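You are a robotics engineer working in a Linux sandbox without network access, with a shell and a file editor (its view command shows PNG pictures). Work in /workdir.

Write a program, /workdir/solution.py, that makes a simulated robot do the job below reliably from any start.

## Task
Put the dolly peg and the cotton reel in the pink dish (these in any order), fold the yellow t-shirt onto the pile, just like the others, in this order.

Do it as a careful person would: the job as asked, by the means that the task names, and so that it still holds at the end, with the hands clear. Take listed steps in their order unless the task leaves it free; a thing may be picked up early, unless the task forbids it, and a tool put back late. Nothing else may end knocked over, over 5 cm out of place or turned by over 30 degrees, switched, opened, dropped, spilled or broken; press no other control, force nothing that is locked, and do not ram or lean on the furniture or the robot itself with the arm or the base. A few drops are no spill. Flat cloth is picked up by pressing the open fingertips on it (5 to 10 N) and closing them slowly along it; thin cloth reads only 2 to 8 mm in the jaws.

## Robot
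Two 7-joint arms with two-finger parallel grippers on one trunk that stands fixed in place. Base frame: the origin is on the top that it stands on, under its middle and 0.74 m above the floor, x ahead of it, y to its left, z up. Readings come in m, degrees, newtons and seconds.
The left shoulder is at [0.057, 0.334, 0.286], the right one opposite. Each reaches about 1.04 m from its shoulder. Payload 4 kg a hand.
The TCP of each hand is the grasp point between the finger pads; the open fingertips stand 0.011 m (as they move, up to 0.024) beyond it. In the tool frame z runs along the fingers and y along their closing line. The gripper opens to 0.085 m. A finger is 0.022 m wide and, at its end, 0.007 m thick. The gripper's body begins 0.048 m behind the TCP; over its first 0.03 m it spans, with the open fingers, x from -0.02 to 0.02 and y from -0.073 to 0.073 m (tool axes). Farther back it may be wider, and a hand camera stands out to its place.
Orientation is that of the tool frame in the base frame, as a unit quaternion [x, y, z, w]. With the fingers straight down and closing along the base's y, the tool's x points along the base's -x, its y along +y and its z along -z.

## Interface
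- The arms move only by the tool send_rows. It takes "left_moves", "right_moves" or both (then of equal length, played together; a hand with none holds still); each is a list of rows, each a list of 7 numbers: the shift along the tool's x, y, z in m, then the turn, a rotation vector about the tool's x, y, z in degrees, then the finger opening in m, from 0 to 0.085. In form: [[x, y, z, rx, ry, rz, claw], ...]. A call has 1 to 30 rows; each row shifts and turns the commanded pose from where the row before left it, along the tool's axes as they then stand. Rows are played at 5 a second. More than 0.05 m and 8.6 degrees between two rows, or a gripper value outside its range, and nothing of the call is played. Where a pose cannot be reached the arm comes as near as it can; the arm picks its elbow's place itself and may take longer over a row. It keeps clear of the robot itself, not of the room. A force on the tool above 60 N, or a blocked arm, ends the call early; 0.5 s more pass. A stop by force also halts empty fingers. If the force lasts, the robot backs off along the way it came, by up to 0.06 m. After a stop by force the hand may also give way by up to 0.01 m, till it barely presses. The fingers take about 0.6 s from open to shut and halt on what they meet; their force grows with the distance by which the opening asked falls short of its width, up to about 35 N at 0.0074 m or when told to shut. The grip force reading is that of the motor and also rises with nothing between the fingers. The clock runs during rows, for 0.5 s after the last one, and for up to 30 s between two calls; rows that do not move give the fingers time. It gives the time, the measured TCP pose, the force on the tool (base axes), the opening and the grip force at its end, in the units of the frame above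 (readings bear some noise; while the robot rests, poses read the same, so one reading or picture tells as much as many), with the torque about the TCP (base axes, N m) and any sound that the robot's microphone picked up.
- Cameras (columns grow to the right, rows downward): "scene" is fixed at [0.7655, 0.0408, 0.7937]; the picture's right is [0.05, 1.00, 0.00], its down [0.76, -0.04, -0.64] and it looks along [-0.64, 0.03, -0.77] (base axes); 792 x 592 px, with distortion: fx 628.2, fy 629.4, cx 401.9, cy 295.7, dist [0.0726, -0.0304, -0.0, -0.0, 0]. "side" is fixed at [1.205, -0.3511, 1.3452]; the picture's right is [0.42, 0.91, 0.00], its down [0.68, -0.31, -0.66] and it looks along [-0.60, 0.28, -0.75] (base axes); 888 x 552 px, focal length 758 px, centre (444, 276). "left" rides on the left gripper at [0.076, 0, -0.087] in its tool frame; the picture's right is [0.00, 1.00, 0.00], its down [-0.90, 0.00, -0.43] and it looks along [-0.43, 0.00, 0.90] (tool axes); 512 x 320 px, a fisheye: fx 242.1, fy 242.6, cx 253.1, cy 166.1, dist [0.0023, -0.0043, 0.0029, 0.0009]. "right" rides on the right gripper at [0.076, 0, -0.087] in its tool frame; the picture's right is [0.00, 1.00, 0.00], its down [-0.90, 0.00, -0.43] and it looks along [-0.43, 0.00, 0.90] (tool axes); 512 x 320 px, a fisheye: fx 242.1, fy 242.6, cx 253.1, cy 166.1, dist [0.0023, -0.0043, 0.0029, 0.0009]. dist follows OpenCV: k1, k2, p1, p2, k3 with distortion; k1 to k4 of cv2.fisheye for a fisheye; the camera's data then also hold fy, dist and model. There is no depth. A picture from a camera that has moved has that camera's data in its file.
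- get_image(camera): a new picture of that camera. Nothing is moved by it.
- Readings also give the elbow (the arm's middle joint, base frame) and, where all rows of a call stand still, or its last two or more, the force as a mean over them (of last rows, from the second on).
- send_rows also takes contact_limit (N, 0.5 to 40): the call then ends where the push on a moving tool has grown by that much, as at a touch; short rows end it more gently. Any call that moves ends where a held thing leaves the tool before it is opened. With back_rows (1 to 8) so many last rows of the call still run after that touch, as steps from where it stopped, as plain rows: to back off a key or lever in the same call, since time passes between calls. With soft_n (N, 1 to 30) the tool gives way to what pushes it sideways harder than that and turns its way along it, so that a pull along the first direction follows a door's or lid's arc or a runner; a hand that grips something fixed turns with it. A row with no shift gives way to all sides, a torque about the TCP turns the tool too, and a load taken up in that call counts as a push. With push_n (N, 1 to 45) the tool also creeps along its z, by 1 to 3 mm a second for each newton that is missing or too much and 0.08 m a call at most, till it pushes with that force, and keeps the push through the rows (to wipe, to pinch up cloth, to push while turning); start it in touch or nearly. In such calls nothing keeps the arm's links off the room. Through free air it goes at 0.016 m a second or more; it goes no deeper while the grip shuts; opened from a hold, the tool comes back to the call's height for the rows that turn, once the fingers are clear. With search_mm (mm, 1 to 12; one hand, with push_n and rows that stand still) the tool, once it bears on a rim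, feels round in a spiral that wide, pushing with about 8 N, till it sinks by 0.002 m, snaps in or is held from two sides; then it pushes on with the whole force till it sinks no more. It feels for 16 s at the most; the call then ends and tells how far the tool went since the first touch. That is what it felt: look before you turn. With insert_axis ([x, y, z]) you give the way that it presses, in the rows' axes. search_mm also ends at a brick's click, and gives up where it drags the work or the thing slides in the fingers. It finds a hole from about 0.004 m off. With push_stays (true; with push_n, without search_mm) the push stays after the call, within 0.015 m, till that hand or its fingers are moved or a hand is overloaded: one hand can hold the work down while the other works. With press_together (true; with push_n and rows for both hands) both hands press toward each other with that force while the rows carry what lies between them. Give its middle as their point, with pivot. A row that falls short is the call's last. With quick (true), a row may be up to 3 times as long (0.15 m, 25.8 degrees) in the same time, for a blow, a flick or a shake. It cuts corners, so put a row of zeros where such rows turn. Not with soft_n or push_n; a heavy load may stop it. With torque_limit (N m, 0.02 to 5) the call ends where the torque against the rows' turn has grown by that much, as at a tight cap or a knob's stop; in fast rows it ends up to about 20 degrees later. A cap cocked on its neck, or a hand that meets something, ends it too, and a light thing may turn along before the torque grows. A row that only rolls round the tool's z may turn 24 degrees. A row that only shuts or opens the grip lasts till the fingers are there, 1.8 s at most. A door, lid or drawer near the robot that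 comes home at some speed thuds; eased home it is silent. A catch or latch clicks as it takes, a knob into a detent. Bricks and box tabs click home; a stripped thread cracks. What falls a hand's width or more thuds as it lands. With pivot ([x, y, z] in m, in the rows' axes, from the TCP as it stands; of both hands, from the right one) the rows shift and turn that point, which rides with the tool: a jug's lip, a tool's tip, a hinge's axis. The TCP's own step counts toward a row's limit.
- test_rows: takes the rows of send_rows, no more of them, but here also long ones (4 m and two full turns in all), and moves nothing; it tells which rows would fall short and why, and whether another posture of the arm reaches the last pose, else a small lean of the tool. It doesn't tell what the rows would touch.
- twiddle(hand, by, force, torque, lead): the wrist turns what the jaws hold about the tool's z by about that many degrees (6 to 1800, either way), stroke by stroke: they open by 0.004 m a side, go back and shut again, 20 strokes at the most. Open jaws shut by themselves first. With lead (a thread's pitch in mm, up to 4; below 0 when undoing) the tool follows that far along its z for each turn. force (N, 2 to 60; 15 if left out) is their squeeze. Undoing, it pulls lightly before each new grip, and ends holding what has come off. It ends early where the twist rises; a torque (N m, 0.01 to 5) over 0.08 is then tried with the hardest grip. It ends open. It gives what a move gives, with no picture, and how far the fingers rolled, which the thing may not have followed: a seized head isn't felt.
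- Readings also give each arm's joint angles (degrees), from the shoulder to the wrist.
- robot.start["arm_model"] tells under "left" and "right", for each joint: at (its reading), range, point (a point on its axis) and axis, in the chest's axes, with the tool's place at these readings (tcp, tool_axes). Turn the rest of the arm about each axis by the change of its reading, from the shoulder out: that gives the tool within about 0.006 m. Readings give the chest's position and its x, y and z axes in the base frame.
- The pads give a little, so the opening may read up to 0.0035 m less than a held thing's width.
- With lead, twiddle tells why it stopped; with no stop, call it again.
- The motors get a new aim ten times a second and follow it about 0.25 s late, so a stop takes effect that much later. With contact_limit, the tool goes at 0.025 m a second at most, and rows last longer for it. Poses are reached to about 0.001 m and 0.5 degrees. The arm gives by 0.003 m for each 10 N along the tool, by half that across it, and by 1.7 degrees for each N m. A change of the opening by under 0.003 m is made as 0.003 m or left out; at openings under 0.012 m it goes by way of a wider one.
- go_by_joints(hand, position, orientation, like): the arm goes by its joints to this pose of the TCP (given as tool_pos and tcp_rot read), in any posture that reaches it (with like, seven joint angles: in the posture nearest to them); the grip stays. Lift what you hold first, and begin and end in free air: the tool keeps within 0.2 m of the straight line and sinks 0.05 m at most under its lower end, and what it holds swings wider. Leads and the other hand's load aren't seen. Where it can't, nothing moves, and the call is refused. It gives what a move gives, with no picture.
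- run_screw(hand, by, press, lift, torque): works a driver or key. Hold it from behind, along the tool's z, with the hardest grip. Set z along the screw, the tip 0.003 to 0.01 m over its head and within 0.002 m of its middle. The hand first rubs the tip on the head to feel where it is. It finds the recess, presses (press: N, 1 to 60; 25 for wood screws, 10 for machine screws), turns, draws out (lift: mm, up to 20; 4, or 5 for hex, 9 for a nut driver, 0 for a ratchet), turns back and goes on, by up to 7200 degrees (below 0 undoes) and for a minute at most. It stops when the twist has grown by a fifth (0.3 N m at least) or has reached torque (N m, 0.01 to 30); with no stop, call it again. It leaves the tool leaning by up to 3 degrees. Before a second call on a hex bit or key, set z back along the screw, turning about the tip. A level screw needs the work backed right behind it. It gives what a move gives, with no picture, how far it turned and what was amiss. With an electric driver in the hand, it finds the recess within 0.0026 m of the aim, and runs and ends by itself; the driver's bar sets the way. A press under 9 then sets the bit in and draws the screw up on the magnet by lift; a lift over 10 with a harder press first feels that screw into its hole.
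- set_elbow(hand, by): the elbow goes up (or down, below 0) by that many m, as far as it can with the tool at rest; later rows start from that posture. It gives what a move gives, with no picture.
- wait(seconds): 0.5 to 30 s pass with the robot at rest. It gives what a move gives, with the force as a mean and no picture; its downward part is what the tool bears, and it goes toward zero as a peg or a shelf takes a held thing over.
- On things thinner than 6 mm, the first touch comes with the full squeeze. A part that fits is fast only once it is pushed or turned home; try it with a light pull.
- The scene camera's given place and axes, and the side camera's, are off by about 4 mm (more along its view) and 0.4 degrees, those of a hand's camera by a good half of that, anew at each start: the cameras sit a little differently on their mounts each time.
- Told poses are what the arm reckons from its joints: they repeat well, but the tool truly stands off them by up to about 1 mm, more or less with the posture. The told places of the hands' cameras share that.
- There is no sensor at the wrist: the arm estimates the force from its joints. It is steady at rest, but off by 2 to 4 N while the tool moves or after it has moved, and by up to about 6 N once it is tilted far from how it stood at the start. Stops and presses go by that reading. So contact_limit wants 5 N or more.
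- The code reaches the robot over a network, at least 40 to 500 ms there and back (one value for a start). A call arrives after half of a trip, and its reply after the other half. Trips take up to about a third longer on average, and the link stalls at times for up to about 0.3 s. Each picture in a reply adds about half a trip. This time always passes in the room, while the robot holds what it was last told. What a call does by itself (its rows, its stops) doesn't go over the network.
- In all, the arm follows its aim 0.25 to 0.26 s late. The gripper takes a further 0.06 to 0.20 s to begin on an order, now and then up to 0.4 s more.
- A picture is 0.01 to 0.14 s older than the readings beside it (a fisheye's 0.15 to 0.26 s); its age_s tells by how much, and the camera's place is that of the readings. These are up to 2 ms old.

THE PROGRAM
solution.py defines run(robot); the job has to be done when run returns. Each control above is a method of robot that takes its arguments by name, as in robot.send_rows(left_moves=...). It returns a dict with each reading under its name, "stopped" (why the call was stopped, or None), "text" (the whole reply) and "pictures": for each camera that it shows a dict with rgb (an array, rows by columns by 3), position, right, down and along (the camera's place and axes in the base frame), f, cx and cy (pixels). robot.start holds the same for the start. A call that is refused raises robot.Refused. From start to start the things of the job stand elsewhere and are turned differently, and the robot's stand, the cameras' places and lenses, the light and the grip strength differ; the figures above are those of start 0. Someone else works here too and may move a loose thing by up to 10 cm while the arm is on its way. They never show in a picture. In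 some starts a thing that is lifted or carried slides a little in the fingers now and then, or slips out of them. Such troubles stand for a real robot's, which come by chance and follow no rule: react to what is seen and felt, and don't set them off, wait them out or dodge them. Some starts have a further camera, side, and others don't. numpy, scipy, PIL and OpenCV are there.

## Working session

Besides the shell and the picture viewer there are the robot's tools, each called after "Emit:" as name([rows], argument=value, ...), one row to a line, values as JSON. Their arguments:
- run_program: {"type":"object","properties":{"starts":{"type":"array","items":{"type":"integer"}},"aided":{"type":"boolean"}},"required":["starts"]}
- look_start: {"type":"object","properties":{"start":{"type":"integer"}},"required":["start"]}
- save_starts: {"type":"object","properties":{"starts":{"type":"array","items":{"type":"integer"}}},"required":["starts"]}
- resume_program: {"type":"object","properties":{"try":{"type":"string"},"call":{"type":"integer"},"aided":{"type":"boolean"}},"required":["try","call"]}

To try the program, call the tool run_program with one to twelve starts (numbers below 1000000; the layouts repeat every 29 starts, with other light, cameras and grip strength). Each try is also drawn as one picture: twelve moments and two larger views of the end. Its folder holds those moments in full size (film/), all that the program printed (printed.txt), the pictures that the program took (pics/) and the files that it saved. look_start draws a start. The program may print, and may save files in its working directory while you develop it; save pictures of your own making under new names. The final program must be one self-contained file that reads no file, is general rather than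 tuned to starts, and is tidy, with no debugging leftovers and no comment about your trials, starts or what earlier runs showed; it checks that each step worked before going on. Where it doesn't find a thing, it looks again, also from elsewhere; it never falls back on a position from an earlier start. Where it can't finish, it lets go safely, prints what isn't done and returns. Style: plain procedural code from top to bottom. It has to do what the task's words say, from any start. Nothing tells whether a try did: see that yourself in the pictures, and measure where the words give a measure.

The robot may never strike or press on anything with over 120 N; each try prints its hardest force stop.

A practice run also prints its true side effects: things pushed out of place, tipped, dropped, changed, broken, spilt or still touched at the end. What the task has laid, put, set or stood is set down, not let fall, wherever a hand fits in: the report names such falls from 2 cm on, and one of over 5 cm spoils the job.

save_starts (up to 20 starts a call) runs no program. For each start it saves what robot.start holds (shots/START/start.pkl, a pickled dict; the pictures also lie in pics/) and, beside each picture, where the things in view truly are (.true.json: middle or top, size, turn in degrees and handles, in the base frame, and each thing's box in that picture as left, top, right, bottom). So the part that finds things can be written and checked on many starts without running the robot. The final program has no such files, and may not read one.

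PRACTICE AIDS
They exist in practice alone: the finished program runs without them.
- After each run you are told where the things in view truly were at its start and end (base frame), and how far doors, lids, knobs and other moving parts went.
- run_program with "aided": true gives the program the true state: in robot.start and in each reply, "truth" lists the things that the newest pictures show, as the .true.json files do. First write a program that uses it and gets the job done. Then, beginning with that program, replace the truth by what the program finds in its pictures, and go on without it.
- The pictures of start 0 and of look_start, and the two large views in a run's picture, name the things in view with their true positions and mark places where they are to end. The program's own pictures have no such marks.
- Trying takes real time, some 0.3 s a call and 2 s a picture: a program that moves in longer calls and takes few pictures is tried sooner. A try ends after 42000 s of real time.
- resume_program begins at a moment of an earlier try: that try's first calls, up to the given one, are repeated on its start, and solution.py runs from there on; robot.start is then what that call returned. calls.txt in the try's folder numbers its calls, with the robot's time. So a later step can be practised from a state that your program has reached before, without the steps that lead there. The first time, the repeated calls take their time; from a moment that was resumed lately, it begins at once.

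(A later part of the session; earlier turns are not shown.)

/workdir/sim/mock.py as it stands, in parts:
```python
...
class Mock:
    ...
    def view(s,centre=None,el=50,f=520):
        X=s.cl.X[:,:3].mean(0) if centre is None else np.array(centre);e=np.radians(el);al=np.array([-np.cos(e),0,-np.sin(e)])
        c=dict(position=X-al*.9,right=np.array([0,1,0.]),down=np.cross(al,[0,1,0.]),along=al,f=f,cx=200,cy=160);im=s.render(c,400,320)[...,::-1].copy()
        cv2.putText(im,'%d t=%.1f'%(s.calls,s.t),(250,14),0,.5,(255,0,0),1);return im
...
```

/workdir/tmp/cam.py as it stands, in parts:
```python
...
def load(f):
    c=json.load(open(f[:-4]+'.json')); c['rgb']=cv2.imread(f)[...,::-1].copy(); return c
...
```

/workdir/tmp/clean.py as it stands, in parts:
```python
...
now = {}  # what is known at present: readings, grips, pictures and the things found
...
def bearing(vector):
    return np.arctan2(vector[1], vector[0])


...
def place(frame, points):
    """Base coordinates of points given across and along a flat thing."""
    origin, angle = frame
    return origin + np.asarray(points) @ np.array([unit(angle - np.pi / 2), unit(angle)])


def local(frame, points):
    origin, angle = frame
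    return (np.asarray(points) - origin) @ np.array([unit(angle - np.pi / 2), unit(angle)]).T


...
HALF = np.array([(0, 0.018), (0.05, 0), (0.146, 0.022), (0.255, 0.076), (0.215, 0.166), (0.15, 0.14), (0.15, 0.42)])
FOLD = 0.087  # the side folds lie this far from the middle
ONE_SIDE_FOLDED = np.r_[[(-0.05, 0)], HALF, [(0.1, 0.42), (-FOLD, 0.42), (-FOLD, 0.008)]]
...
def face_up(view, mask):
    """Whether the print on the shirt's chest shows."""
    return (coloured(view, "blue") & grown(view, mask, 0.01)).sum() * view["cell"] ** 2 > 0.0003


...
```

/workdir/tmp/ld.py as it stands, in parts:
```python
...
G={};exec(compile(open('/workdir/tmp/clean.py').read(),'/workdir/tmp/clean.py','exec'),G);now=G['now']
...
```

```bash
cd /workdir/sol; cat 3_things.py; cat ../tmp/seq.py ../tmp/late.py ../tmp/mkdata.py ../tmp/cl2.py; ls ../runs | tail -30
```

```text
# ---------------------------------------------------------------- finding things

DISH_SIZE, DISH_RIM = (0.10, 0.15), 0.035
PILE_SIZE, PACKET_SIZE, PILE_TOP = (0.168, 0.208), (0.176, 0.217), 0.042  # its flat top, and its outline
HEIGHT = {"peg": 0.008, "reel": 0.021, "dish": DISH_RIM, "pile": PILE_TOP, "shirt": 0.025}
POSTS = np.concatenate([centre[:2] + 0.052 * unit(np.arange(0, 6.28, 0.3)).T for centre in (*SHOULDER.values(), TRUNK)])


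def survey(robot):
    """Raise both hands, measure the table and keep the pictures for finding things."""
    for hand in sorted(HANDS, key=lambda name: SIDE[name] * now[name][1]):
        stand_up(robot, hand, rest_pose(hand))
    for outward in (False, True):
        low, high = now["table"]
        extent = {"left": high[1], "right": -low[1]}
        ways = {hand: [([0.42, SIDE[hand] * (max(extent[hand] - 0.4, 0.1) if outward else 0.26), 0.38, 0], 0.0)]
                for hand in HANDS}
        move(robot, ways)
        now["pictures"] += [take_picture(robot, hand) for hand in HANDS]
        measure_table(now["pictures"])
    rest(robot, HANDS)


def rest(robot, hands):
    hands = [hand for hand in hands if np.abs(now[hand] - rest_pose(hand)).max() > 0.02]
    if hands:
        move(robot, {hand: [(at_height(now[hand][:3], max(now[hand][2], 0.14)), None), (rest_pose(hand), None)]
                     for hand in hands})
        unwind(robot)


def spot(picture, name, centre, reach, cell):
    """Frame of a thing in one picture and how fully it shows, or None."""
    view = from_above(picture, centre, reach, HEIGHT[name], cell)
    if name in ("peg", "reel"):
        large = sum(blobs(view, coloured(view, "yellow", "pink", "teal"), 0.003), np.zeros_like(view["known"])) > 0
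        mask = coloured(view, "wood", "blue", "yellow") & ~grown(view, large, 0.005)
        mask = grown(view, grown(view, grown(view, mask, 0.003), -0.006), 0.003) & grown(view, view["known"], -0.004)
        found = []
        for blob in blobs(view, mask, 0.0005):
            frame, size = box_of(view["xy"][blob])
            blue = (blob & coloured(view, "blue")).sum() / blob.sum()
            low, high = now["table"]
            if (frame[0] < low + [0.08, 0.012]).any() or (frame[0] > high - 0.008).any() or size[1] > 0.13:
                continue
            if "dish" in now and gap_to(now["dish"], DISH_SIZE, frame[0]) < 0:
                continue
            if name == "peg" and blue < 0.05 and size[1] > 0.06 and size[0] < 0.03:
                found.append((frame, 1 - abs(size[1] - 0.096) * 10 - abs(size[0] - 0.016) * 20))
            if name == "reel" and 0.022 < size[0] < 0.05 and (blue > 0.05 or size[1] < 0.065):
                found.append((frame, 0.8 + min(blue, 0.2) - abs(size[0] - 0.034) * 20))
        return max(found, key=lambda entry: entry[1], default=None)
    colour = {"dish": "pink", "pile": "teal", "shirt": "yellow"}[name]
    parts = blobs(view, coloured(view, colour), 0.002 if name == "dish" else 0.008)
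    if not parts:
        return None
    mask = grown(view, grown(view, parts[0], 0.02), -0.02)
    frame, size = box_of(view["xy"][mask])
    if name == "shirt":
        return frame, (grown(view, mask, 0.01) & view["known"]).sum() / grown(view, mask, 0.01).sum()
    view = from_above(picture, frame[0], 0.2, HEIGHT[name], 0.002)
    mask = grown(view, grown(view, coloured(view, colour), 0.004), -0.004)
    if name == "dish":
        points = view["xy"][grown(view, mask, -0.003)]
        mask = painted(view, cv2.convexHull(points.astype(np.float32))[:, 0]) & view["known"] | mask if len(points) else mask
    outline = rectangle(DISH_SIZE if name == "dish" else PILE_SIZE)
    frame, _ = match(view, mask, outline, np.radians(np.arange(0, 180, 9)))
    frame, fit = match(view, mask, outline, frame[1] + np.radians(np.arange(-6, 6.1, 1.5)))
    shape = painted(view, place(frame, outline))
    return frame, fit * (shape & view["known"]).sum() / shape.sum()


def look_pose(hand, point, height, other_pose=None):
    """Pose in which a hand's camera stands about that high over a point, and its cost."""
    outward = bearing(point[:2] - SHOULDER[hand][:2])
    poses = []
    for heading in outward + np.radians([0, -30, 30, -60, 60]):
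        for lean in ([0.0, 0.0], *(np.radians(tilt) * unit(outward) for tilt in (-30, -15, 15, 30, 45))):
            pose = np.r_[0, 0, 0, heading, lean]
            gaze, camera = rotation(pose).apply([[-0.2, 0, 0.98], [0.076, 0, -0.111]])
            pose[:3] = np.r_[point[:2], 0] - gaze * height - camera
            poses.append(pose)
    return easiest(hand, poses, other_pose, 0.1 * (np.array(poses)[:, 3] - outward) ** 2)


def look_at(robot, hand, point, height):
    pose, cost = look_pose(hand, point, height)
    if cost < 1.5:
        first = [(at_height(now[hand][:3], 0.13), None)] if now[hand][2] < 0.09 else []
        move(robot, {hand: first + [(pose, 0.0)]})
    return take_picture(robot, hand)


def nearest_hand(point):
    return "left" if point[1] > 0 else "right"


def find(robot, name):
    """Frame of a thing, from the pictures at hand or from new ones, checked by a near look."""
    low, high = now["table"]
    lookouts = [(x, y) for x in (0.3, 0.08) for y in np.linspace(low[1] + 0.2, high[1] - 0.2, 4)]
    pictures = now["pictures"]
    for lookout in [None, *lookouts]:
        if lookout is not None:
            rest(robot, [OTHER[nearest_hand(lookout)]])
            pictures = [look_at(robot, nearest_hand(lookout), np.array(lookout), 0.45)]
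        found = [spot(picture, name, (low + high) / 2, (high - low) / 2, 0.003) for picture in pictures]
        for frame, _ in sorted(filter(None, found), key=lambda entry: -entry[1])[:2]:
            hand = nearest_hand(frame[0])
            rest(robot, [OTHER[hand]])
            for _ in range(3):
                picture = look_at(robot, hand, frame[0], 0.3 if name in ("peg", "reel", "dish") else 0.42)
                near = spot(picture, name, frame[0], 0.25, 0.002)
                if near is None:
                    break
                moved, frame = np.linalg.norm(near[0][0] - frame[0]), near[0]
                log('near', name, near)
                if near[1] > 0.55 and moved < 0.05:
                    now["latest"] = picture
                    return frame
    return None


def find_pile(robot):
    """The pile's frame, with its second axis running from the collar to the fold."""
    frame = find(robot, "pile")
    if frame is None:
        return None
    view = from_above(now["latest"], frame[0], 0.18, PILE_TOP, 0.0015)
    shade = np.log(view["rgb"][..., 1].astype(np.float32) + 5)
    lines = np.abs(cv2.GaussianBlur(shade, (0, 0), 1.5) - cv2.GaussianBlur(shade, (0, 0), 5))
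    inner = grown(view, coloured(view, "teal"), -0.014)
    across, along = np.moveaxis(local(frame, view["xy"]), -1, 0)
    marks = [lines[inner & (np.abs(across) < 0.055) & (sign * along > 0.04)].mean() for sign in (-1, 1)]
    return frame[0], frame[1] + (0 if marks[0] > marks[1] else np.pi)


# ---------------------------------------------------------------- the peg, the reel and the dish

# Place in the dish (across, along), opening to come down with, and the width in the jaws.
SMALL = {"reel": ((0.017, 0.027), 0.058, 0.031), "peg": ((-0.017, -0.008), 0.042, 0.015)}
CARRY_HEIGHT = 0.053


def plan_carry(name, frame, dish, hands=HANDS):
    """Hand and poses to take a small thing and to set it in the dish, with the same pitch."""
    view = from_above(now["latest"], frame[0], 0.1, 0.015, 0.004)
    clutter = view["xy"][coloured(view, "any")]
    clutter = clutter[gap_to(frame, (0.03, 0.11) if name == "peg" else (0.055, 0.055), clutter) > 0]
    lying = name == "peg" or coloured(view, "blue")[gap_to(frame, (0.012, 0.012), view["xy"]) < 0].mean() > 0.7
    grasps = [frame[1]] if lying else np.radians(np.arange(0, 180, 15))
    sets = [dish[1]] if name == "peg" else dish[1] + np.radians([60, 75, 90, 105, 120])
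    choices = []
    for hand in hands:
        for pitch in np.radians(np.arange(-45, 46, 7.5)):
            takes = level_poses([*frame[0], 0.004], grasps, [pitch])
            fingers = frame[0] + 0.034 * np.array([unit(takes[:, 3] + turn).T for turn in (np.pi / 2, -np.pi / 2)])
            room = np.linalg.norm(fingers[:, :, None] - clutter, axis=-1).min(axis=(0, 2), initial=1)
            idle = rest_pose(OTHER[hand])
            take, cost = easiest(hand, takes, idle, np.maximum(1 - room / 0.025, 0) ** 2 * 2 + 0.02 * takes[:, 3] ** 2)
            puts = level_poses([*place(dish, SMALL[name][0]), 0.009], sets, [pitch])
            put, more = easiest(hand, puts, idle, 0.03 * (puts[:, 3] - take[3]) ** 2)
            choices.append((cost + more + 0.8 * (hand != nearest_hand(frame[0] + dish[0])), hand, take, put))
    return min(choices, key=lambda choice: choice[0])[1:]


def follow(pose, old, new):
    """A pose carried along with a thing from one frame to another."""
    turn = new[1] - old[1]
    lean = np.linalg.norm(pose[4:]) * unit(bearing(pose[4:]) + turn)
    return np.r_[place(new, local(old, pose[:2])), pose[2], pose[3] + turn, lean]


def same_way(frame, like):
    """A symmetric thing's frame, turned by half a turn if that brings it nearer to another."""
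    return frame[0], like[1] + wrap(frame[1] - like[1], np.pi)


def contents(picture, dish):
    """Area of the wood and thread that show inside the dish."""
    view = from_above(picture, dish[0], 0.12, 0.015, 0.0015)
    inside = gap_to(dish, DISH_SIZE, view["xy"]) < -0.004
    return (grown(view, coloured(view, "wood", "blue", "yellow"), -0.0015) & inside).sum() * view["cell"] ** 2


def find_dish(robot):
    """Measure the dish anew and keep its frame."""
    frame = None
    if "dish" in now:
        hand = nearest_hand(now["dish"][0])
        now["latest"] = look_at(robot, hand, now["dish"][0], 0.3)
        found = spot(now["latest"], "dish", now["dish"][0], 0.25, 0.002)
        frame = found[0] if found and found[1] > 0.75 else None
    frame = frame or find(robot, "dish")
    if frame is not None:
        now["dish"] = same_way(frame, now.get("dish", frame))
    return frame is not None


def take_small(robot, name, frame):
    """Grasp the peg or the reel; gives the hand and the pose to set it down in, or None."""
    opening, width = SMALL[name][1:]
    hand, take, put = plan_carry(name, frame, now["dish"])
    rest(robot, [OTHER[hand]])
    for height in (0.13, 0.06):
        move(robot, {hand: [(at_height(take, height), opening)]})
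        now["latest"] = take_picture(robot, hand)
        seen = spot(now["latest"], name, frame[0], 0.16, 0.001)
        if seen is None or np.linalg.norm(seen[0][0] - frame[0]) > 0.02:
            return None
        if height > 0.1:
            frame = seen[0]
            _, take, put = plan_carry(name, frame, now["dish"], [hand])
    if lower(robot, hand, take):
        set_grip(robot, {hand: [0.0, 0.0]})
        if width - 0.008 < width_in(hand) < width + 0.014:
            return hand, put
        set_grip(robot, {hand: [opening]})
    move(robot, {hand: [(at_height(now[hand], 0.13), None)]})
    return None


def set_in_dish(robot, name, hand, put):
    """Carry what the hand holds low over the table and set it down in the dish."""
    width = width_in(hand)
    move(robot, {hand: [(at_height(now[hand], CARRY_HEIGHT), None)]}, pace=0.02)
    for height in (CARRY_HEIGHT, 0.17, 0.17, 0.17):
        if width_in(hand) < width - 0.007:
            break
        move(robot, {hand: [(at_height(put, height), None)]}, pace=0.03)
        seen = spot(take_picture(robot, hand), "dish", now["dish"][0], 0.3, 0.002)
        if seen and np.linalg.norm(seen[0][0] - now["dish"][0]) < 0.012:
            break
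        if seen and seen[1] > 0.5 and height > CARRY_HEIGHT:
            dish = same_way(seen[0], now["dish"])
            put, now["dish"] = follow(put, now["dish"], dish), dish
    if now[hand][2] > CARRY_HEIGHT + 0.02:
        move(robot, {hand: [(at_height(put, CARRY_HEIGHT), None)]}, pace=0.03)
    if width_in(hand) > width - 0.007:
        lower(robot, hand, put)
    set_grip(robot, {hand: [width + 0.011] * 2})
    move(robot, {hand: [(at_height(now[hand], 0.07), None), (at_height(now[hand], 0.13), 0.0)]}, pace=0.025)


def put_in_dish(robot, name):
    """Put the peg or the reel in the dish and see that it lies there."""
    for _ in range(6):
        if not find_dish(robot):
            return False
        before = contents(now["latest"], now["dish"])
        frame = find(robot, name)
        if frame is None:
            return False
        held = take_small(robot, name, frame)
        if held:
            set_in_dish(robot, name, *held)
            rest(robot, [held[0]])
            if find_dish(robot) and contents(now["latest"], now["dish"]) > before + 0.0003:
                return True
        rest(robot, HANDS)
        now["pictures"] = [take_picture(robot, hand) for hand in HANDS] + now["pictures"][2:]
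    return False


def dish_way_gap(start, goal, obstacles):
    """Least gap between the dish, sliding from one frame to another, and some points."""
    return min(gap_to((start[0] + share * (goal[0] - start[0]), start[1] + share * (goal[1] - start[1])),
                      DISH_SIZE, obstacles).min() for share in np.linspace(0.15, 1, 7))


def plan_slide(goals, costs):
    """Hand, rim grip and goal for sliding the dish to the best of some frames."""
    dish, choices = now["dish"], []
    for goal, cost in zip(goals, costs):
        for hand in HANDS:
            for rim, along in (((0.047, -0.025), 0), ((-0.047, -0.025), 0), ((0.01, -0.072), np.pi / 2)):
                grips = level_poses([*place(dish, rim), 0.022], [dish[1] + along], np.radians([-30, -15, 0, 15, 30]))
                idle = rest_pose(OTHER[hand])
                middle = ((dish[0] + goal[0]) / 2, (dish[1] + goal[1]) / 2)
                later = sum(strain(hand, [follow(grip, dish, frame) for grip in grips], idle) for frame in (middle, goal))
                grip, total = easiest(hand, grips, idle, later + 0.03 * grips[:, 3] ** 2)
                choices.append((cost + total + 0.8 * (hand != nearest_hand(dish[0] + goal[0])), hand, grip, goal))
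    return min(choices, key=lambda choice: choice[0])[1:]


def slide_dish(robot, goals, costs):
    """Slide the dish by its rim to one of some frames and see that it got there."""
    for _ in range(4):
        hand, grip, goal = plan_slide(goals, costs)
        rest(robot, [OTHER[hand]])
        move(robot, {hand: [(at_height(grip, 0.14), 0.026)]})
        seen = spot(take_picture(robot, hand), "dish", now["dish"][0], 0.25, 0.002)
        if seen and np.linalg.norm(seen[0][0] - now["dish"][0]) < 0.01:
            move(robot, {hand: [(at_height(grip, 0.055), None)]})
            if lower(robot, hand, grip):
                set_grip(robot, {hand: [0.012, 0.0, 0.0]})
                now["dish stood"].append(now["dish"])
                move(robot, {hand: [(raised(follow(grip, now["dish"], goal), 0.001), None)]}, pace=0.018)
                now["dish"] = (goal[0] + now[hand][:2] - follow(grip, now["dish"], goal)[:2], goal[1])
                set_grip(robot, {hand: [0.024] * 2})
            move(robot, {hand: [(at_height(now[hand], 0.07), None), (at_height(now[hand], 0.13), 0.0)]}, pace=0.025)
        rest(robot, [hand])
        if not find_dish(robot):
            return False
        if np.linalg.norm(now["dish"][0] - goal[0]) < 0.02 and abs(now["dish"][1] - goal[1]) < 0.2:
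            return True
    return False


def make_room(robot, zone, shirt):
    """Slide the dish out of a zone (frame and size), clear of the points of the shirt."""
    dish, (low, high) = now["dish"], now["table"]
    rim, corners = rectangle(DISH_SIZE), place(now["pile"], rectangle(PACKET_SIZE))
    if gap_to(*zone, place(dish, rim)).min() > 0.03:
        return True
    obstacles = np.concatenate([shirt, POSTS, *np.linspace(corners, np.roll(corners, 1, axis=0), 12)])
    options = []
    for x in np.arange(0.1, high[0], 0.025):
        for y in np.arange(low[1] + 0.05, high[1], 0.025):
            for turn in np.radians([0, -30, 30, -60, 60, -90, 90]):
                goal = (np.array([x, y]), dish[1] + turn)
                corners = place(goal, rim)
                if (corners > low + 0.012).all() and (corners < high - 0.012).all():
                    clear = min(gap_to(*zone, corners).min(), 0.07)
                    options.append((25 * (0.07 - clear) + np.linalg.norm(goal[0] - dish[0]) + 0.1 * abs(turn), goal))
    options.sort(key=lambda option: option[0])
    free = []
    for cost, goal in options:
        fresh = all(np.linalg.norm(goal[0] - other[0]) + 0.07 * abs(goal[1] - other[1]) > 0.05 for _, other in free)
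        if fresh and dish_way_gap(dish, goal, obstacles) > 0.012:
            free.append((cost, goal))
            if len(free) == 20:
                break
    return bool(free) and slide_dish(robot, [goal for _, goal in free], [cost for cost, _ in free])


def bring_dish_back(robot, shirt=None):
    """Slide the dish back the way it came, unless points of the shirt lie near that way."""
    stops = [now["dish"], *now["dish stood"][::-1]]
    if shirt is not None and any(dish_way_gap(*leg, shirt) < 0.03 for leg in zip(stops, stops[1:])):
        return False
    if len(stops) > 1 and not (find_dish(robot) and all(slide_dish(robot, [stop], [0]) for stop in stops[1:])):
        del now["dish stood"][len(stops) - 1:]
        return False
    now["dish stood"].clear()
    return True
import cv2,glob,re,numpy as np,sys
# seq.py batch starts W [maxshow] : trail / best side pictures in order
b=sys.argv[1];rows=[];W=int(sys.argv[3])
for n in sys.argv[2].split(','):
    L=open(f'/workdir/runs/{b}_start{n}/log.txt').read().split('\n')
    shows=[l for l in L if l.startswith('SHOW')]
    ims=[];last=''
    for i,l in enumerate(shows):
        t=l.split()[1]
        if t=='trail' or t=='side' and last!='side':
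            im=cv2.imread(f'/workdir/runs/{b}_start{n}/v{i+1:02d}_{t}_top.png')
            c=im[100:340,60:380].copy();c=cv2.resize(c,None,fx=.75,fy=.75,interpolation=cv2.INTER_AREA);cv2.putText(c,f'{n}/v{i+1} '+l.split('{')[0][5:],(2,12),0,.4,(0,0,255),1);ims.append(c)
        last=t
    ims=ims[:W]
    while len(ims)<W: ims.append(ims[0]*0)
    rows.append(np.hstack(ims))
cv2.imwrite('o.png',np.vstack(rows))
import cv2,glob,re,numpy as np,sys
b=sys.argv[1];rows=[];W=int(sys.argv[3]) if len(sys.argv)>3 else 8
for n in sys.argv[2].split(','):
    L=open(f'/workdir/runs/{b}_start{n}/log.txt').read().split('\n')
    shows=[l for l in L if l.startswith('SHOW')]
    ims=[];k=[i for i,l in enumerate(shows) if l.startswith('SHOW folded')]
    if not k: continue
    j=max((i for i in range(k[0]) if shows[i].startswith('SHOW side')),key=lambda i:(i>=k[0]-3,float(shows[i].split()[3])))
    for i,l in enumerate(shows):
        t=l.split()[1]
        if i==j or t in('folded','lifted','end'):
            im=cv2.imread(f'/workdir/runs/{b}_start{n}/v{i+1:02d}_{t}_top.png')
            c=im[100:340,100:340].copy();cv2.putText(c,f'{n}/v{i+1} '+l.split('{')[0][5:],(2,12),0,.4,(0,0,255),1);ims.append(c)
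    ims=ims[:W]
    while len(ims)<W: ims.append(ims[0]*0)
    rows.append(np.hstack(ims))
cv2.imwrite('o.png',np.vstack(rows))
from ev import *
import pickle,re
G['V']={'notch':.02}
for b in sys.argv[1].split(','):
  data=[]
  for run in sorted(glob.glob(f'/workdir/runs/{b}_start*')):
    if not glob.glob(run+'/state_*'): continue
    group=[];S=list(shots(run))
    for i,(f,sf) in enumerate(S):
        who=json.load(open(sf))['who']
        if 'take_picture' not in who: continue
        if not re.search('fold_sides|draw_out|find_sleeve|fold_|put_on_pile|look_over|shirt',who): continue
        c,st,T=pic(f,sf);y=T.get('yellow t-shirt');group.append(c)
        nxt=json.load(open(S[i+1][1]))['who'] if i+1<len(S) else ''
        if 'look_over' in who and 'look_over' in nxt and len(group)<3: continue
        pics,group=group,[]
        if not y: continue
        view,mask=G['cloth_in'](pics,np.array(y['centre'][:2]),0.025 if '/find/' in who else 0.005)
        if mask.any(): data.append(dict(run=run.split('/')[-1],who=who,view=view,mask=mask,truth=y,table=G['now']['table'],n=int(sf[-8:-5]),poses=st['poses']))
  pickle.dump(data,open(f'data{b}.pkl','wb'));print(b,len(data))
from ld import *
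import pickle,time
globals().update({k:G[k] for k in 'place local match painted overlap corner_of ONE_SIDE_FOLDED HALF'.split()})
last=None;ims=[]
for b in sys.argv[1].split(','):
  for d in pickle.load(open(f'data{b}.pkl','rb')):
    if 'look_over/fold_sides' not in d['who']: continue
    P=np.array(d['truth']['own_corners'])[:,:2]
    if last is not None and abs(P-last).max()<.04: continue
    last=P;view,mask=d['view'],d['mask'];now['table']=d['table'];now['hands']=('left','right')
    got=[];G['show']=lambda r,tag,v,m,o,s,cam:got.append((tag,o,s))
    t=time.time();S=[s for s in (G['find_side'](view,mask,n) for n in (1,-1)) if s];got.clear()
    T=G['find_hung_by_sleeves'](view,mask,1)
    def err(s): return min((round(max(np.linalg.norm(s[0]-P[t])-.02,np.linalg.norm(s[1]-P[h])),3)) for t,h in((3,0),(2,1)))
    line=f"{d['run']}/{d['n']} "
    if S: s=max(S,key=lambda s:s[0]);line+='side %.2f %d err %.3f '%(s[0],s[1],err(s[3]))
    if got:
        line+=got[0][0]+(' err %.3f'%err(got[0][2]) if got[0][2] is not None else '')
        if not S:
            im=view['rgb'][...,::-1].copy();o,sp=got[0][1:]
            cv2.polylines(im,[((o-view['xy'][0,0])/view['cell'])[:,::-1].astype('i4')],True,(0,0,255),1)
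            for p in ([] if sp is None else sp): cv2.circle(im,tuple(int(v) for v in ((p-view['xy'][0,0])/view['cell'])[::-1]),4,(255,0,255),-1)
            cv2.putText(im,line,(4,20),0,.5,(0,0,255),1);ims.append(im[:440,:440])
    if S or got: print(line,'%.1fs'%(time.time()-t))
while len(ims)%4: ims.append(ims[0]*0)
if ims: cv2.imwrite('o.png',np.vstack([np.hstack(ims[i:i+4]) for i in range(0,len(ims),4)]))
012_start22
012_start3
012_start5
012_start6
012_start7
012_start9
013_start0
013_start1
013_start10
013_start11
013_start13
013_start2
013_start22
013_start3
013_start4
013_start5
013_start6
013_start7
014_start0
014_start1
014_start10
014_start11
014_start13
014_start2
014_start22
014_start3
014_start4
014_start5
014_start6
014_start7
```

```bash
cd /workdir/tmp; python3 seq.py 014 0,2,3,7,13,5,6,22 10 >/dev/null; python3 -c "
from PIL import Image; print(Image.open('o.png').size)"
```

```text
(2400, 1440)
```

View /workdir/tmp/o.png

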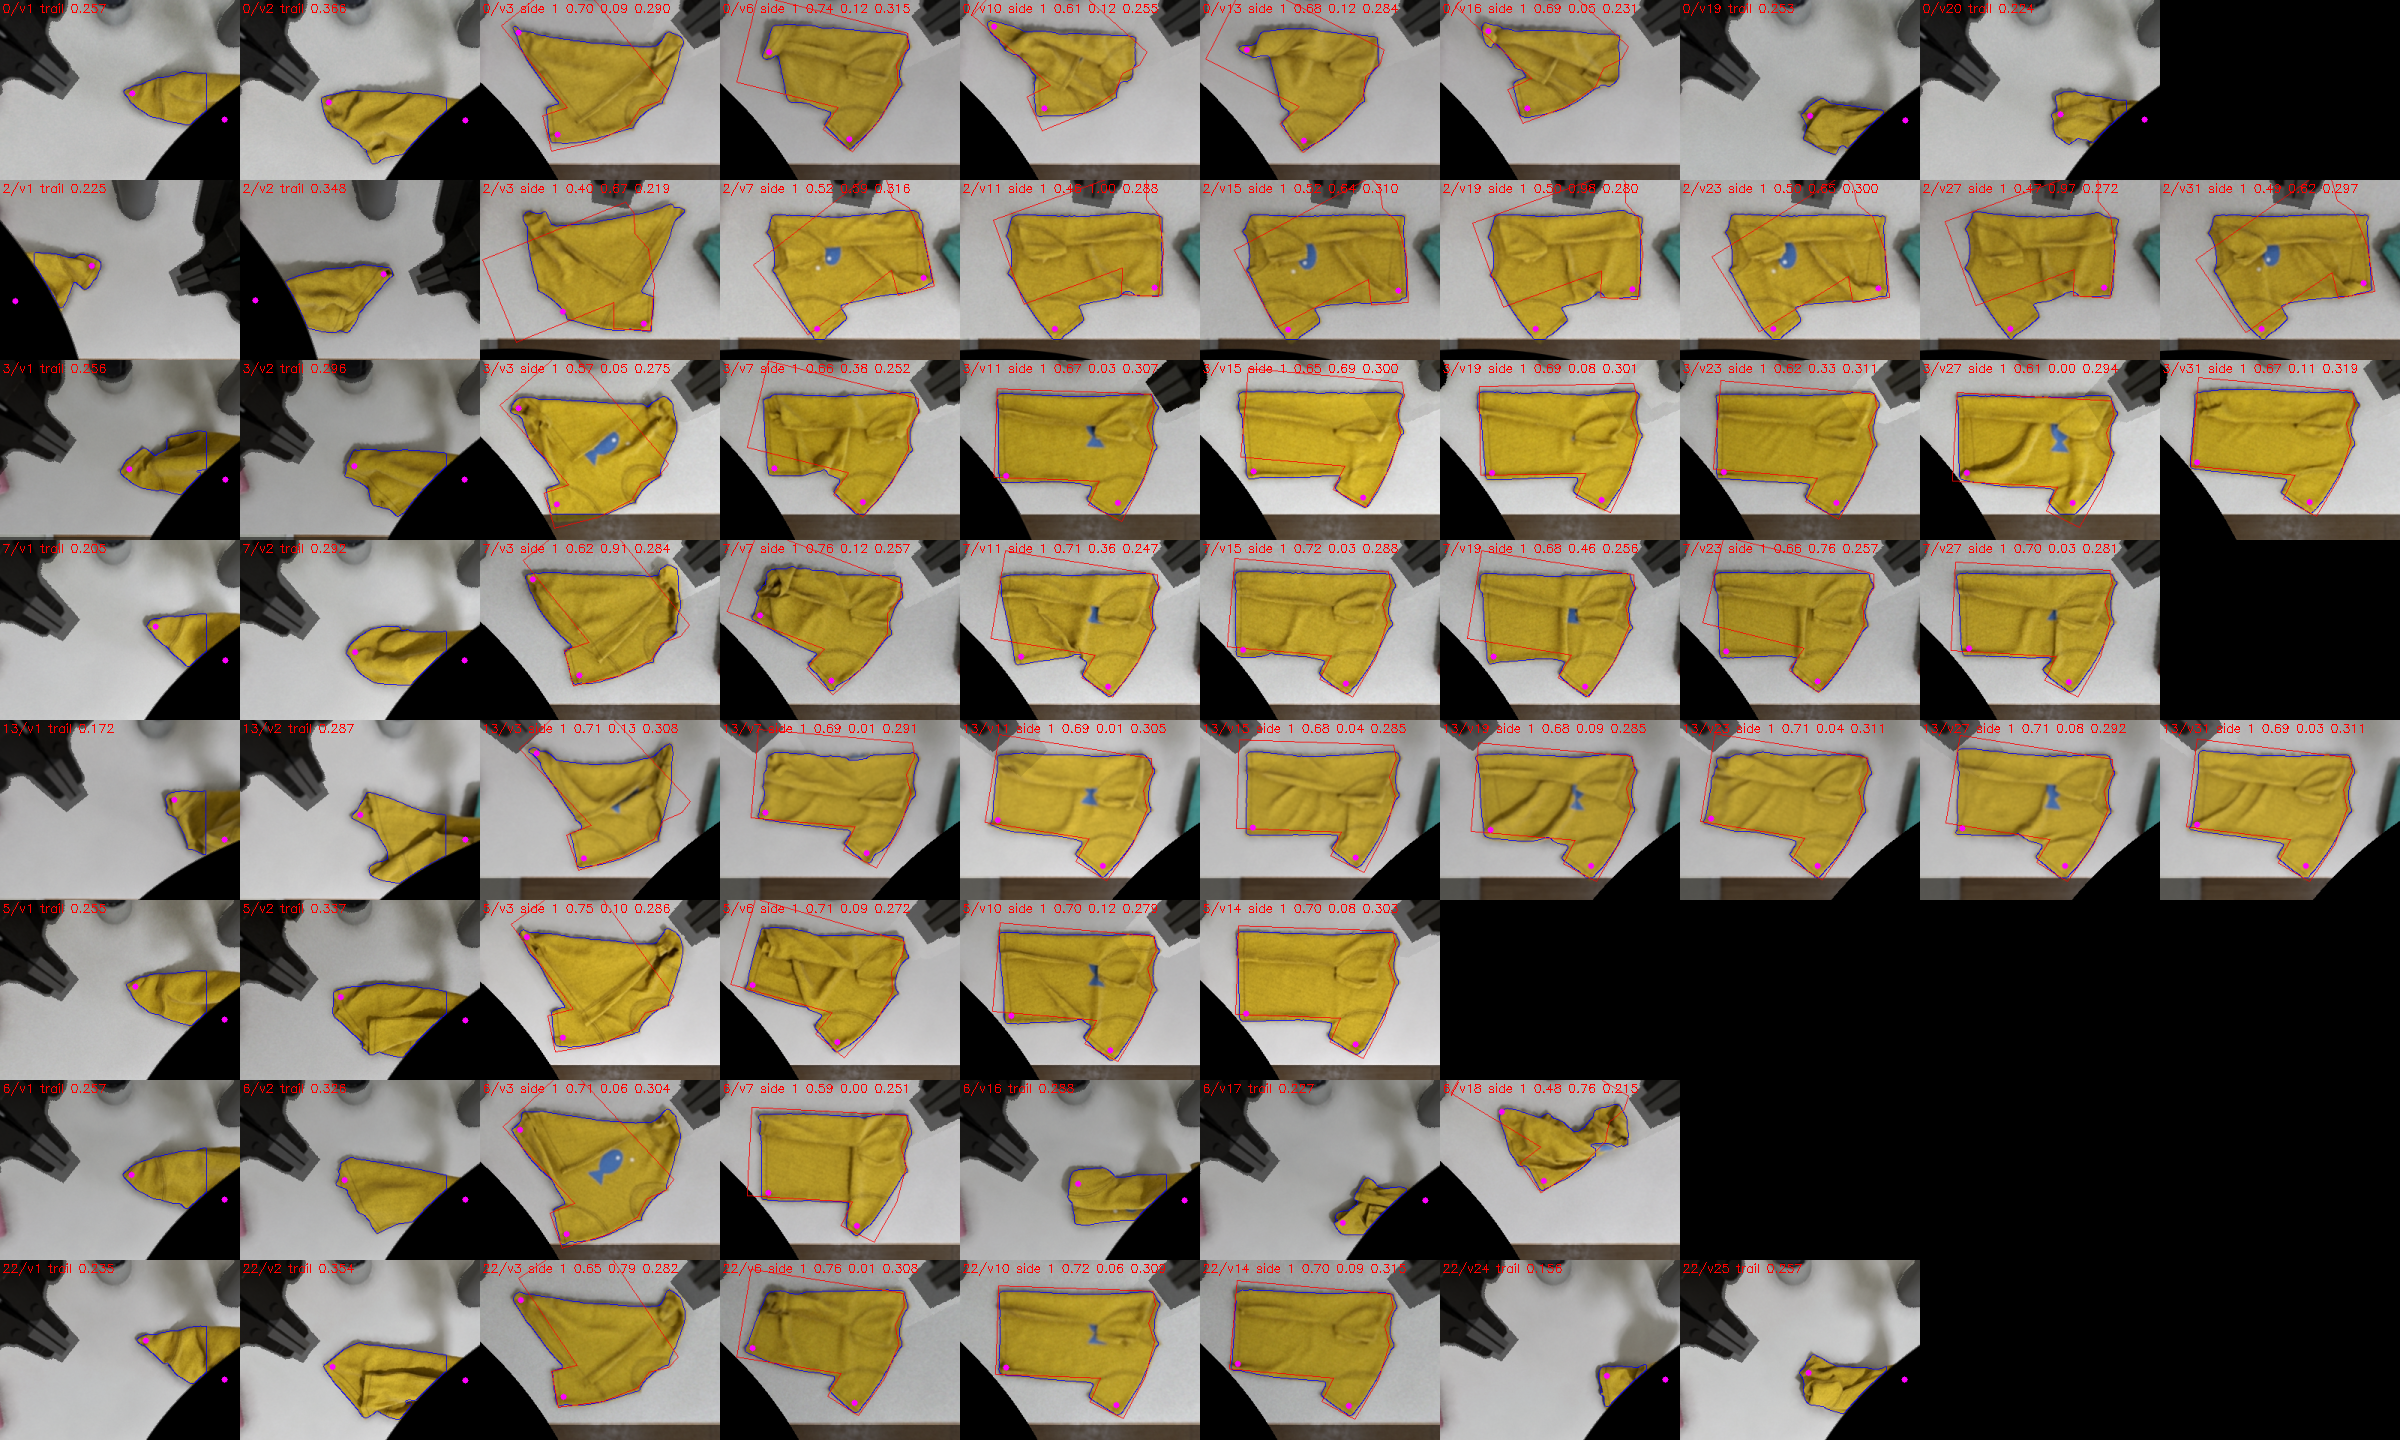

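```bash
cd /workdir/tmp; cat ld.py ev.py; time python3 mkdata.py 014; grep -h "LOOK" ../runs/014_start{3,7,13,2}/log.txt
```

```text
import json,glob,cv2,numpy as np,os,sys
G={};exec(compile(open('/workdir/tmp/clean.py').read(),'/workdir/tmp/clean.py','exec'),G);now=G['now']
G['log']=lambda *a:None;G['show']=lambda *a,**k:None;G['robot0']=lambda:None
src=open('/workdir/sol/dev.py').read();exec([l for l in src.split('\n') if l.startswith('V = ')][0],G)
np.set_printoptions(precision=3,suppress=True,linewidth=200)
def states(d):
    """(call number, state, picture-loader) for the hand pictures of a run"""
    out=[]
    pics=sorted(glob.glob(d+'/pics/*.png'))
    for f in sorted(glob.glob(d+'/state_*.json')):
        out.append((int(f[-8:-5]),json.load(open(f))))
    return out,pics
import sys,glob,json,numpy as np,cv2
sys.path.insert(0,'/workdir/tmp')
from cam import load
from mont import mont
np.set_printoptions(precision=3,suppress=True,linewidth=220)
G={'log':lambda *a:None}
exec(compile(open('/workdir/tmp/clean.py').read(),'/workdir/tmp/clean.py','exec'),G)
now=G['now']
class Fake:
    def __init__(s,c): s.c=c
    def get_image(s,camera): return {'pictures':{camera:s.c}}
def shots(run):
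    P=[f for f in sorted(glob.glob(run+'/pics/*.png'),key=lambda f:int(f.split('/')[-1].split('_')[0])) if '/000_' not in f]
    S=sorted(glob.glob(run+'/state_*.json'),key=lambda f:int(f.split('_')[-1][:-5]))
    return list(zip(P,S))
def pic(f,sf,regain=False,keep=False):
    st=json.load(open(sf));h=f.split('_')[-1][:-4]
    for k in('left','right'): now[k]=np.array(st['poses'][k])
    now['reply']={k+'_opening':st['open'][k] for k in('left','right')}
    if not keep: now['gain']={} if regain else {k:np.array(v,np.float32) for k,v in st['gain'].items()}
    now['table']=tuple(np.array(st['table']))
    c=load(f)
    if h in('left','right'): c=G['take_picture'](Fake(c),h)
    return c,st,{t['name']:t for t in st['truth']}
014 203
LOOK whole 0.67 up 1 edge 0.237 -0.042 [0.208 0.122 0.117 0.381] -138.99999999999997
LOOK whole 0.73 up 0 edge 0.103 -0.007 [0.217 0.086 0.185 0.336] -104.0
LOOK whole 0.90 up 1 edge 0.082 0.070 [0.206 0.087 0.144 0.388] -92.0
LOOK whole 0.73 up 0 edge 0.057 0.025 [0.229 0.086 0.185 0.383] -95.0
LOOK whole 0.85 up 0 edge 0.059 0.070 [0.221 0.098 0.143 0.389] -89.0
LOOK whole 0.85 up 0 edge 0.089 0.047 [0.211 0.086 0.156 0.392] -95.0
LOOK whole 0.92 up 1 edge 0.098 0.077 [0.189 0.096 0.126 0.383] -93.0
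LOOK whole 0.87 up 0 edge 0.082 0.056 [0.218 0.095 0.138 0.404] -95.0
LOOK whole 0.58 up 0 edge 0.156 -0.038 [0.225 0.088 0.162 0.365] -140.99999999999997
LOOK whole 0.70 up 0 edge 0.107 -0.015 [0.221 0.094 0.128 0.334] -111.0
LOOK whole 0.77 up 1 edge 0.091 0.020 [0.227 0.092 0.186 0.335] -99.00000000000001
LOOK whole 0.83 up 0 edge 0.080 0.052 [0.22  0.097 0.155 0.378] -95.0
LOOK whole 0.76 up 1 edge 0.089 0.020 [0.227 0.091 0.187 0.344] -99.00000000000001
LOOK whole 0.70 up 0 edge 0.091 -0.010 [0.225 0.085 0.207 0.341] -104.0
LOOK whole 0.83 up 0 edge 0.075 0.055 [0.216 0.101 0.141 0.372] -93.0
LOOK whole 0.59 up 0 edge 0.124 -0.030 [0.224 0.089 0.125 0.381] -137.0
LOOK whole 0.73 up 0 edge 0.050 0.022 [0.216 0.104 0.133 0.383] -95.0
LOOK whole 0.84 up 1 edge 0.095 0.036 [0.215 0.092 0.14  0.388] -99.00000000000001
LOOK whole 0.78 up 0 edge 0.061 0.048 [0.216 0.1   0.147 0.377] -92.0
LOOK whole 0.86 up 1 edge 0.089 0.056 [0.215 0.093 0.141 0.368] -95.0
LOOK whole 0.84 up 0 edge 0.096 0.031 [0.218 0.094 0.138 0.394] -99.0
LOOK whole 0.85 up 1 edge 0.093 0.047 [0.214 0.089 0.157 0.375] -99.00000000000001
LOOK whole 0.87 up 0 edge 0.090 0.051 [0.214 0.091 0.139 0.393] -97.00000000000001
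LOOK whole 0.72 up 0 edge 0.208 -0.042 [0.223 0.09  0.128 0.384] 146.0
LOOK whole 0.86 up 1 edge 0.096 0.048 [0.214 0.085 0.129 0.389] 99.00000000000001
LOOK whole 0.85 up 0 edge 0.100 0.042 [0.214 0.089 0.153 0.37 ] 99.00000000000001
LOOK whole 0.90 up 1 edge 0.098 0.064 [0.209 0.089 0.138 0.391] 95.0
LOOK whole 0.84 up 0 edge 0.100 0.048 [0.212 0.088 0.153 0.358] 99.00000000000001
LOOK whole 0.88 up 1 edge 0.097 0.059 [0.213 0.095 0.136 0.385] 95.0
LOOK whole 0.81 up 0 edge 0.092 0.035 [0.223 0.09  0.152 0.351] 97.00000000000001
LOOK whole 0.84 up 1 edge 0.101 0.038 [0.214 0.093 0.144 0.382] 99.00000000000001
LOOK whole 0.90 up 0 edge 0.087 0.077 [0.213 0.097 0.149 0.378] 93.0
real	0m16.117s
user	0m12.580s
sys	0m3.917s
```

```bash
cd /workdir/tmp; cat > ne.py <<'E'
from ld import *
import pickle,time
globals().update({k:G[k] for k in 'place local match painted overlap corner_of ONE_SIDE_FOLDED HALF FOLD bearing unit face_up'.split()})
def near_frame(view,mask,near):
    """frame from the near edge"""
    far=np.array([-near,1])
    pts=view['xy'][mask]
    frame=(pts.mean(0),-near*np.pi/2)
    for _ in range(2):
        ac,al=(local(frame,pts)*far).T
        band=ac<np.percentile(ac,25)
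        lo,hi=np.percentile(al[band],[.5,99.5])
        marks=np.linspace(lo+.04,hi-.04,16)
        e=np.array([ac[abs(al-m)<.004].min(initial=1) for m in marks])
        p=np.polyfit(marks,e,1);res=abs(e-np.polyval(p,marks)).max()
        ends=place(frame,np.array([[np.polyval(p,lo)+FOLD,lo],[np.polyval(p,hi)+FOLD,hi]])*far)
        frame=(ends[0],bearing(ends[1]-ends[0]))
    return frame,hi-lo,res
ims=[];last=None
sel=sys.argv[2].split(',') if len(sys.argv)>2 else None
for b in sys.argv[1].split(','):
  for d in pickle.load(open(f'data{b}.pkl','rb')):
    if 'look_over/fold_sides' not in d['who']: continue
    if sel and d['run'].split('start')[1] not in sel: continue
    P=np.array(d['truth']['own_corners'])[:,:2]
    if last is not None and abs(P-last).max()<.004: continue
    last=P;view,mask=d['view'],d['mask'];now['table']=d['table']
    neck=np.array(d['truth']['neck'] or [0,0,0])[:2]
    near=1 if neck[1]>P[:2,1].mean() else -1
    fr,L,res=near_frame(view,mask,near)
    if L<.33 or res>.03: continue
    far=np.array([-near,1]);ac,al=(local(fr,view['xy'][mask])*far).T
    w=ac[(al>L-.06)&(al<L-.03)].max(initial=0)+FOLD
    if ac.max()<.17: continue
    nk=local(fr,neck)*far
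    line=f"{d['run'][-7:]}/{d['n']} L{L:.3f} r{res:.3f} w{w:.3f} up{int(face_up(view,mask))}"
    print(line,'neck',nk,(local(fr,P)*far).ravel(),'%.0f'%np.degrees(fr[1]))
    im=view['rgb'][...,::-1].copy()
    px=lambda p:((p-view['xy'][0,0])/view['cell'])[...,::-1].astype('i4')
    cv2.polylines(im,[px(place(fr,ONE_SIDE_FOLDED*far))],True,(0,0,255),1)
    for p in [*P,neck]: cv2.circle(im,tuple(int(v) for v in px(p)),3,(255,0,255),-1)
    im=im[110:340,80:360].copy();cv2.putText(im,line,(2,12),0,.38,(0,0,200),1);ims.append(im)
while len(ims)%7: ims.append(ims[0]*0)
cv2.imwrite('o.png',np.vstack([np.hstack(ims[i:i+7]) for i in range(0,len(ims),7)]))
E
python3 ne.py 014
```

```text
_start0/120 L0.367 r0.002 w0.196 up0 neck [-0.005  0.005] [0.042 0.212 0.01  0.365 0.047 0.053 0.224 0.121] -95
_start0/150 L0.360 r0.020 w0.087 up0 neck [0.041 0.017] [-0.074  0.217 -0.038  0.362  0.038  0.038  0.226  0.186] -91
_start1/160 L0.441 r0.010 w0.296 up0 neck [-0.042  0.188] [ 0.213  0.396  0.216  0.072 -0.092  0.003 -0.066  0.442] 87
_start1/175 L0.352 r0.002 w0.209 up0 neck [-0.014 -0.013] [-0.035  0.353  0.108  0.314  0.211  0.102  0.047  0.023] -90
_start1/189 L0.421 r0.004 w0.209 up0 neck [0.    0.005] [ 0.114  0.436 -0.009  0.399  0.045  0.066  0.24   0.11 ] -93
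_start1/204 L0.416 r0.004 w0.227 up1 neck [-0.003  0.002] [-0.037  0.412  0.137  0.413  0.238  0.103  0.041  0.069] -91
start10/140 L0.364 r0.003 w0.223 up1 neck [-0.021  0.011] [-0.028  0.365  0.134  0.345  0.216  0.053  0.03   0.019] -95
start10/152 L0.394 r0.005 w0.219 up0 neck [0.003 0.01 ] [ 0.125  0.37  -0.06   0.385  0.054  0.049  0.221  0.145] -89
start10/166 L0.392 r0.006 w0.190 up0 neck [0.    0.001] [-0.044  0.359  0.068  0.382  0.207  0.141  0.07   0.048] -91
start10/178 L0.414 r0.002 w0.214 up0 neck [0.012 0.008] [ 0.109  0.399 -0.056  0.397  0.046  0.052  0.233  0.145] -90
start13/99 L0.374 r0.025 w0.087 up0 neck [0.074 0.032] [ 0.066  0.265 -0.1    0.384  0.2    0.245 -0.098  0.036] -90
start13/115 L0.397 r0.013 w0.181 up0 neck [-0.029  0.006] [ 0.081  0.427 -0.035  0.4    0.028  0.053  0.195  0.121] -91
start13/129 L0.410 r0.005 w0.208 up1 neck [0.002 0.006] [-0.039  0.403  0.103  0.434  0.236  0.121  0.056  0.06 ] -91
start13/145 L0.400 r0.006 w0.214 up0 neck [-0.025  0.006] [ 0.13   0.413 -0.053  0.4    0.044  0.064  0.213  0.105] -90
start13/159 L0.416 r0.005 w0.224 up1 neck [0.001 0.006] [-0.056  0.414  0.13   0.404  0.24   0.109  0.022  0.066] -91
start13/174 L0.406 r0.005 w0.204 up0 neck [0.009 0.012] [ 0.089  0.44  -0.047  0.392  0.035  0.062  0.238  0.13 ] -91
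start13/189 L0.409 r0.005 w0.224 up1 neck [0.002 0.007] [-0.039  0.408  0.133  0.415  0.241  0.109  0.035  0.058] -93
start13/203 L0.408 r0.005 w0.215 up0 neck [0.003 0.008] [ 0.122  0.44  -0.043  0.405  0.036  0.068  0.24   0.114] -92
start13/216 L0.411 r0.029 w0.189 up1 neck [0.019 0.014] [-0.061  0.41   0.075  0.446  0.236  0.156  0.038  0.074] -84
_start2/94 L0.415 r0.027 w0.108 up0 neck [0.125 0.055] [ 0.092  0.241 -0.083  0.422  0.225  0.291 -0.126  0.017] 96
_start2/106 L0.405 r0.006 w0.214 up1 neck [-0.     0.003] [ 0.101  0.429 -0.013  0.4    0.046  0.042  0.243  0.111] 92
_start2/118 L0.406 r0.004 w0.219 up0 neck [ 0.01 -0.  ] [-0.033  0.403  0.109  0.407  0.241  0.109  0.022  0.05 ] 91
_start2/130 L0.420 r0.003 w0.232 up1 neck [0.001 0.003] [ 0.13   0.426 -0.046  0.416  0.044  0.073  0.246  0.107] 90
_start2/142 L0.401 r0.006 w0.227 up0 neck [ 0.012 -0.001] [-0.026  0.396  0.114  0.39   0.245  0.108  0.024  0.06 ] 92
_start2/154 L0.414 r0.002 w0.225 up1 neck [0.005 0.003] [ 0.125  0.423 -0.052  0.399  0.034  0.069  0.242  0.117] 90
_start2/166 L0.395 r0.006 w0.216 up0 neck [-0.002 -0.002] [-0.033  0.393  0.102  0.381  0.235  0.103  0.041  0.064] 90
_start2/178 L0.414 r0.003 w0.215 up1 neck [0.004 0.005] [ 0.111  0.425 -0.039  0.402  0.019  0.072  0.235  0.127] 90
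_start2/191 L0.411 r0.006 w0.244 up0 neck [-0.001 -0.002] [-0.031  0.413  0.147  0.4    0.237  0.095  0.037  0.078] 91
start22/118 L0.385 r0.004 w0.197 up0 neck [0.011 0.009] [ 0.069  0.428 -0.023  0.364  0.062  0.049  0.239  0.131] -89
start22/132 L0.418 r0.005 w0.222 up1 neck [-0.006 -0.001] [-0.03   0.415  0.136  0.403  0.24   0.09   0.057  0.074] -91
start22/147 L0.420 r0.004 w0.220 up0 neck [0.002 0.002] [ 0.125  0.428 -0.021  0.396  0.052  0.077  0.242  0.1  ] -91
_start3/106 L0.431 r0.017 w0.129 up1 neck [0.137 0.071] [ 0.064  0.274 -0.052  0.406  0.237  0.308 -0.085  0.046] -92
_start3/121 L0.406 r0.004 w0.213 up0 neck [0.005 0.014] [ 0.113  0.4   -0.027  0.367  0.022  0.071  0.233  0.146] -89
_start3/137 L0.416 r0.004 w0.232 up1 neck [-0.008  0.003] [-0.043  0.414  0.135  0.413  0.236  0.096  0.033  0.071] -90
_start3/156 L0.426 r0.002 w0.231 up0 neck [-0.033  0.   ] [ 0.143  0.403 -0.029  0.426  0.012  0.079  0.212  0.082] -91
_start3/172 L0.420 r0.005 w0.229 up0 neck [-0.033 -0.003] [-0.029  0.417  0.142  0.401  0.215  0.077  0.05   0.065] -91
_start3/188 L0.424 r0.004 w0.225 up0 neck [-0.007  0.008] [ 0.132  0.428 -0.028  0.419  0.049  0.073  0.236  0.106] -89
_start3/203 L0.416 r0.004 w0.228 up1 neck [0.008 0.009] [-0.041  0.413  0.117  0.405  0.233  0.123  0.001  0.072] -90
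_start3/219 L0.427 r0.004 w0.217 up0 neck [-0.005  0.009] [ 0.125  0.438 -0.016  0.41  -0.002  0.07   0.23   0.105] -91
_start4/164 L0.464 r0.011 w0.087 up0 neck [0.008 0.225] [ 0.227  0.076  0.217  0.395 -0.08   0.467 -0.088 -0.003] 93
_start5/131 L0.394 r0.009 w0.185 up0 neck [0.006 0.018] [ 0.057  0.413 -0.012  0.357  0.028  0.031  0.217  0.159] -94
_start5/145 L0.416 r0.003 w0.240 up1 neck [0.    0.004] [-0.034  0.415  0.139  0.398  0.24   0.106  0.039  0.074] -91
_start5/162 L0.424 r0.004 w0.234 up0 neck [-0.016  0.003] [ 0.142  0.416 -0.02   0.42   0.047  0.067  0.22   0.1  ] -91
_start6/114 L0.398 r0.006 w0.229 up0 neck [0.007 0.006] [ 0.139  0.394 -0.03   0.402  0.04   0.062  0.226  0.134] -91
_start7/102 L0.399 r0.020 w0.132 up0 neck [0.1   0.035] [ 0.106  0.234 -0.04   0.392  0.206  0.267 -0.093  0.052] -90
_start7/116 L0.361 r0.004 w0.181 up0 neck [0.01  0.012] [0.03  0.372 0.001 0.34  0.041 0.025 0.225 0.15 ] -95
_start7/130 L0.410 r0.002 w0.237 up1 neck [-0.001  0.002] [-0.045  0.404  0.137  0.378  0.236  0.115  0.049  0.06 ] -90
_start7/145 L0.418 r0.003 w0.227 up0 neck [-0.008  0.002] [ 0.133  0.414 -0.024  0.41   0.045  0.058  0.228  0.104] -91
_start7/159 L0.402 r0.005 w0.233 up1 neck [-0.003  0.001] [-0.041  0.399  0.143  0.384  0.234  0.112  0.039  0.051] -90
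_start7/174 L0.412 r0.002 w0.225 up0 neck [-0.002  0.006] [ 0.137  0.399 -0.028  0.403  0.063  0.053  0.226  0.126] -90
_start7/188 L0.416 r0.003 w0.217 up0 neck [-0.016  0.   ] [-0.034  0.408  0.126  0.401  0.224  0.104  0.059  0.057] -90
```

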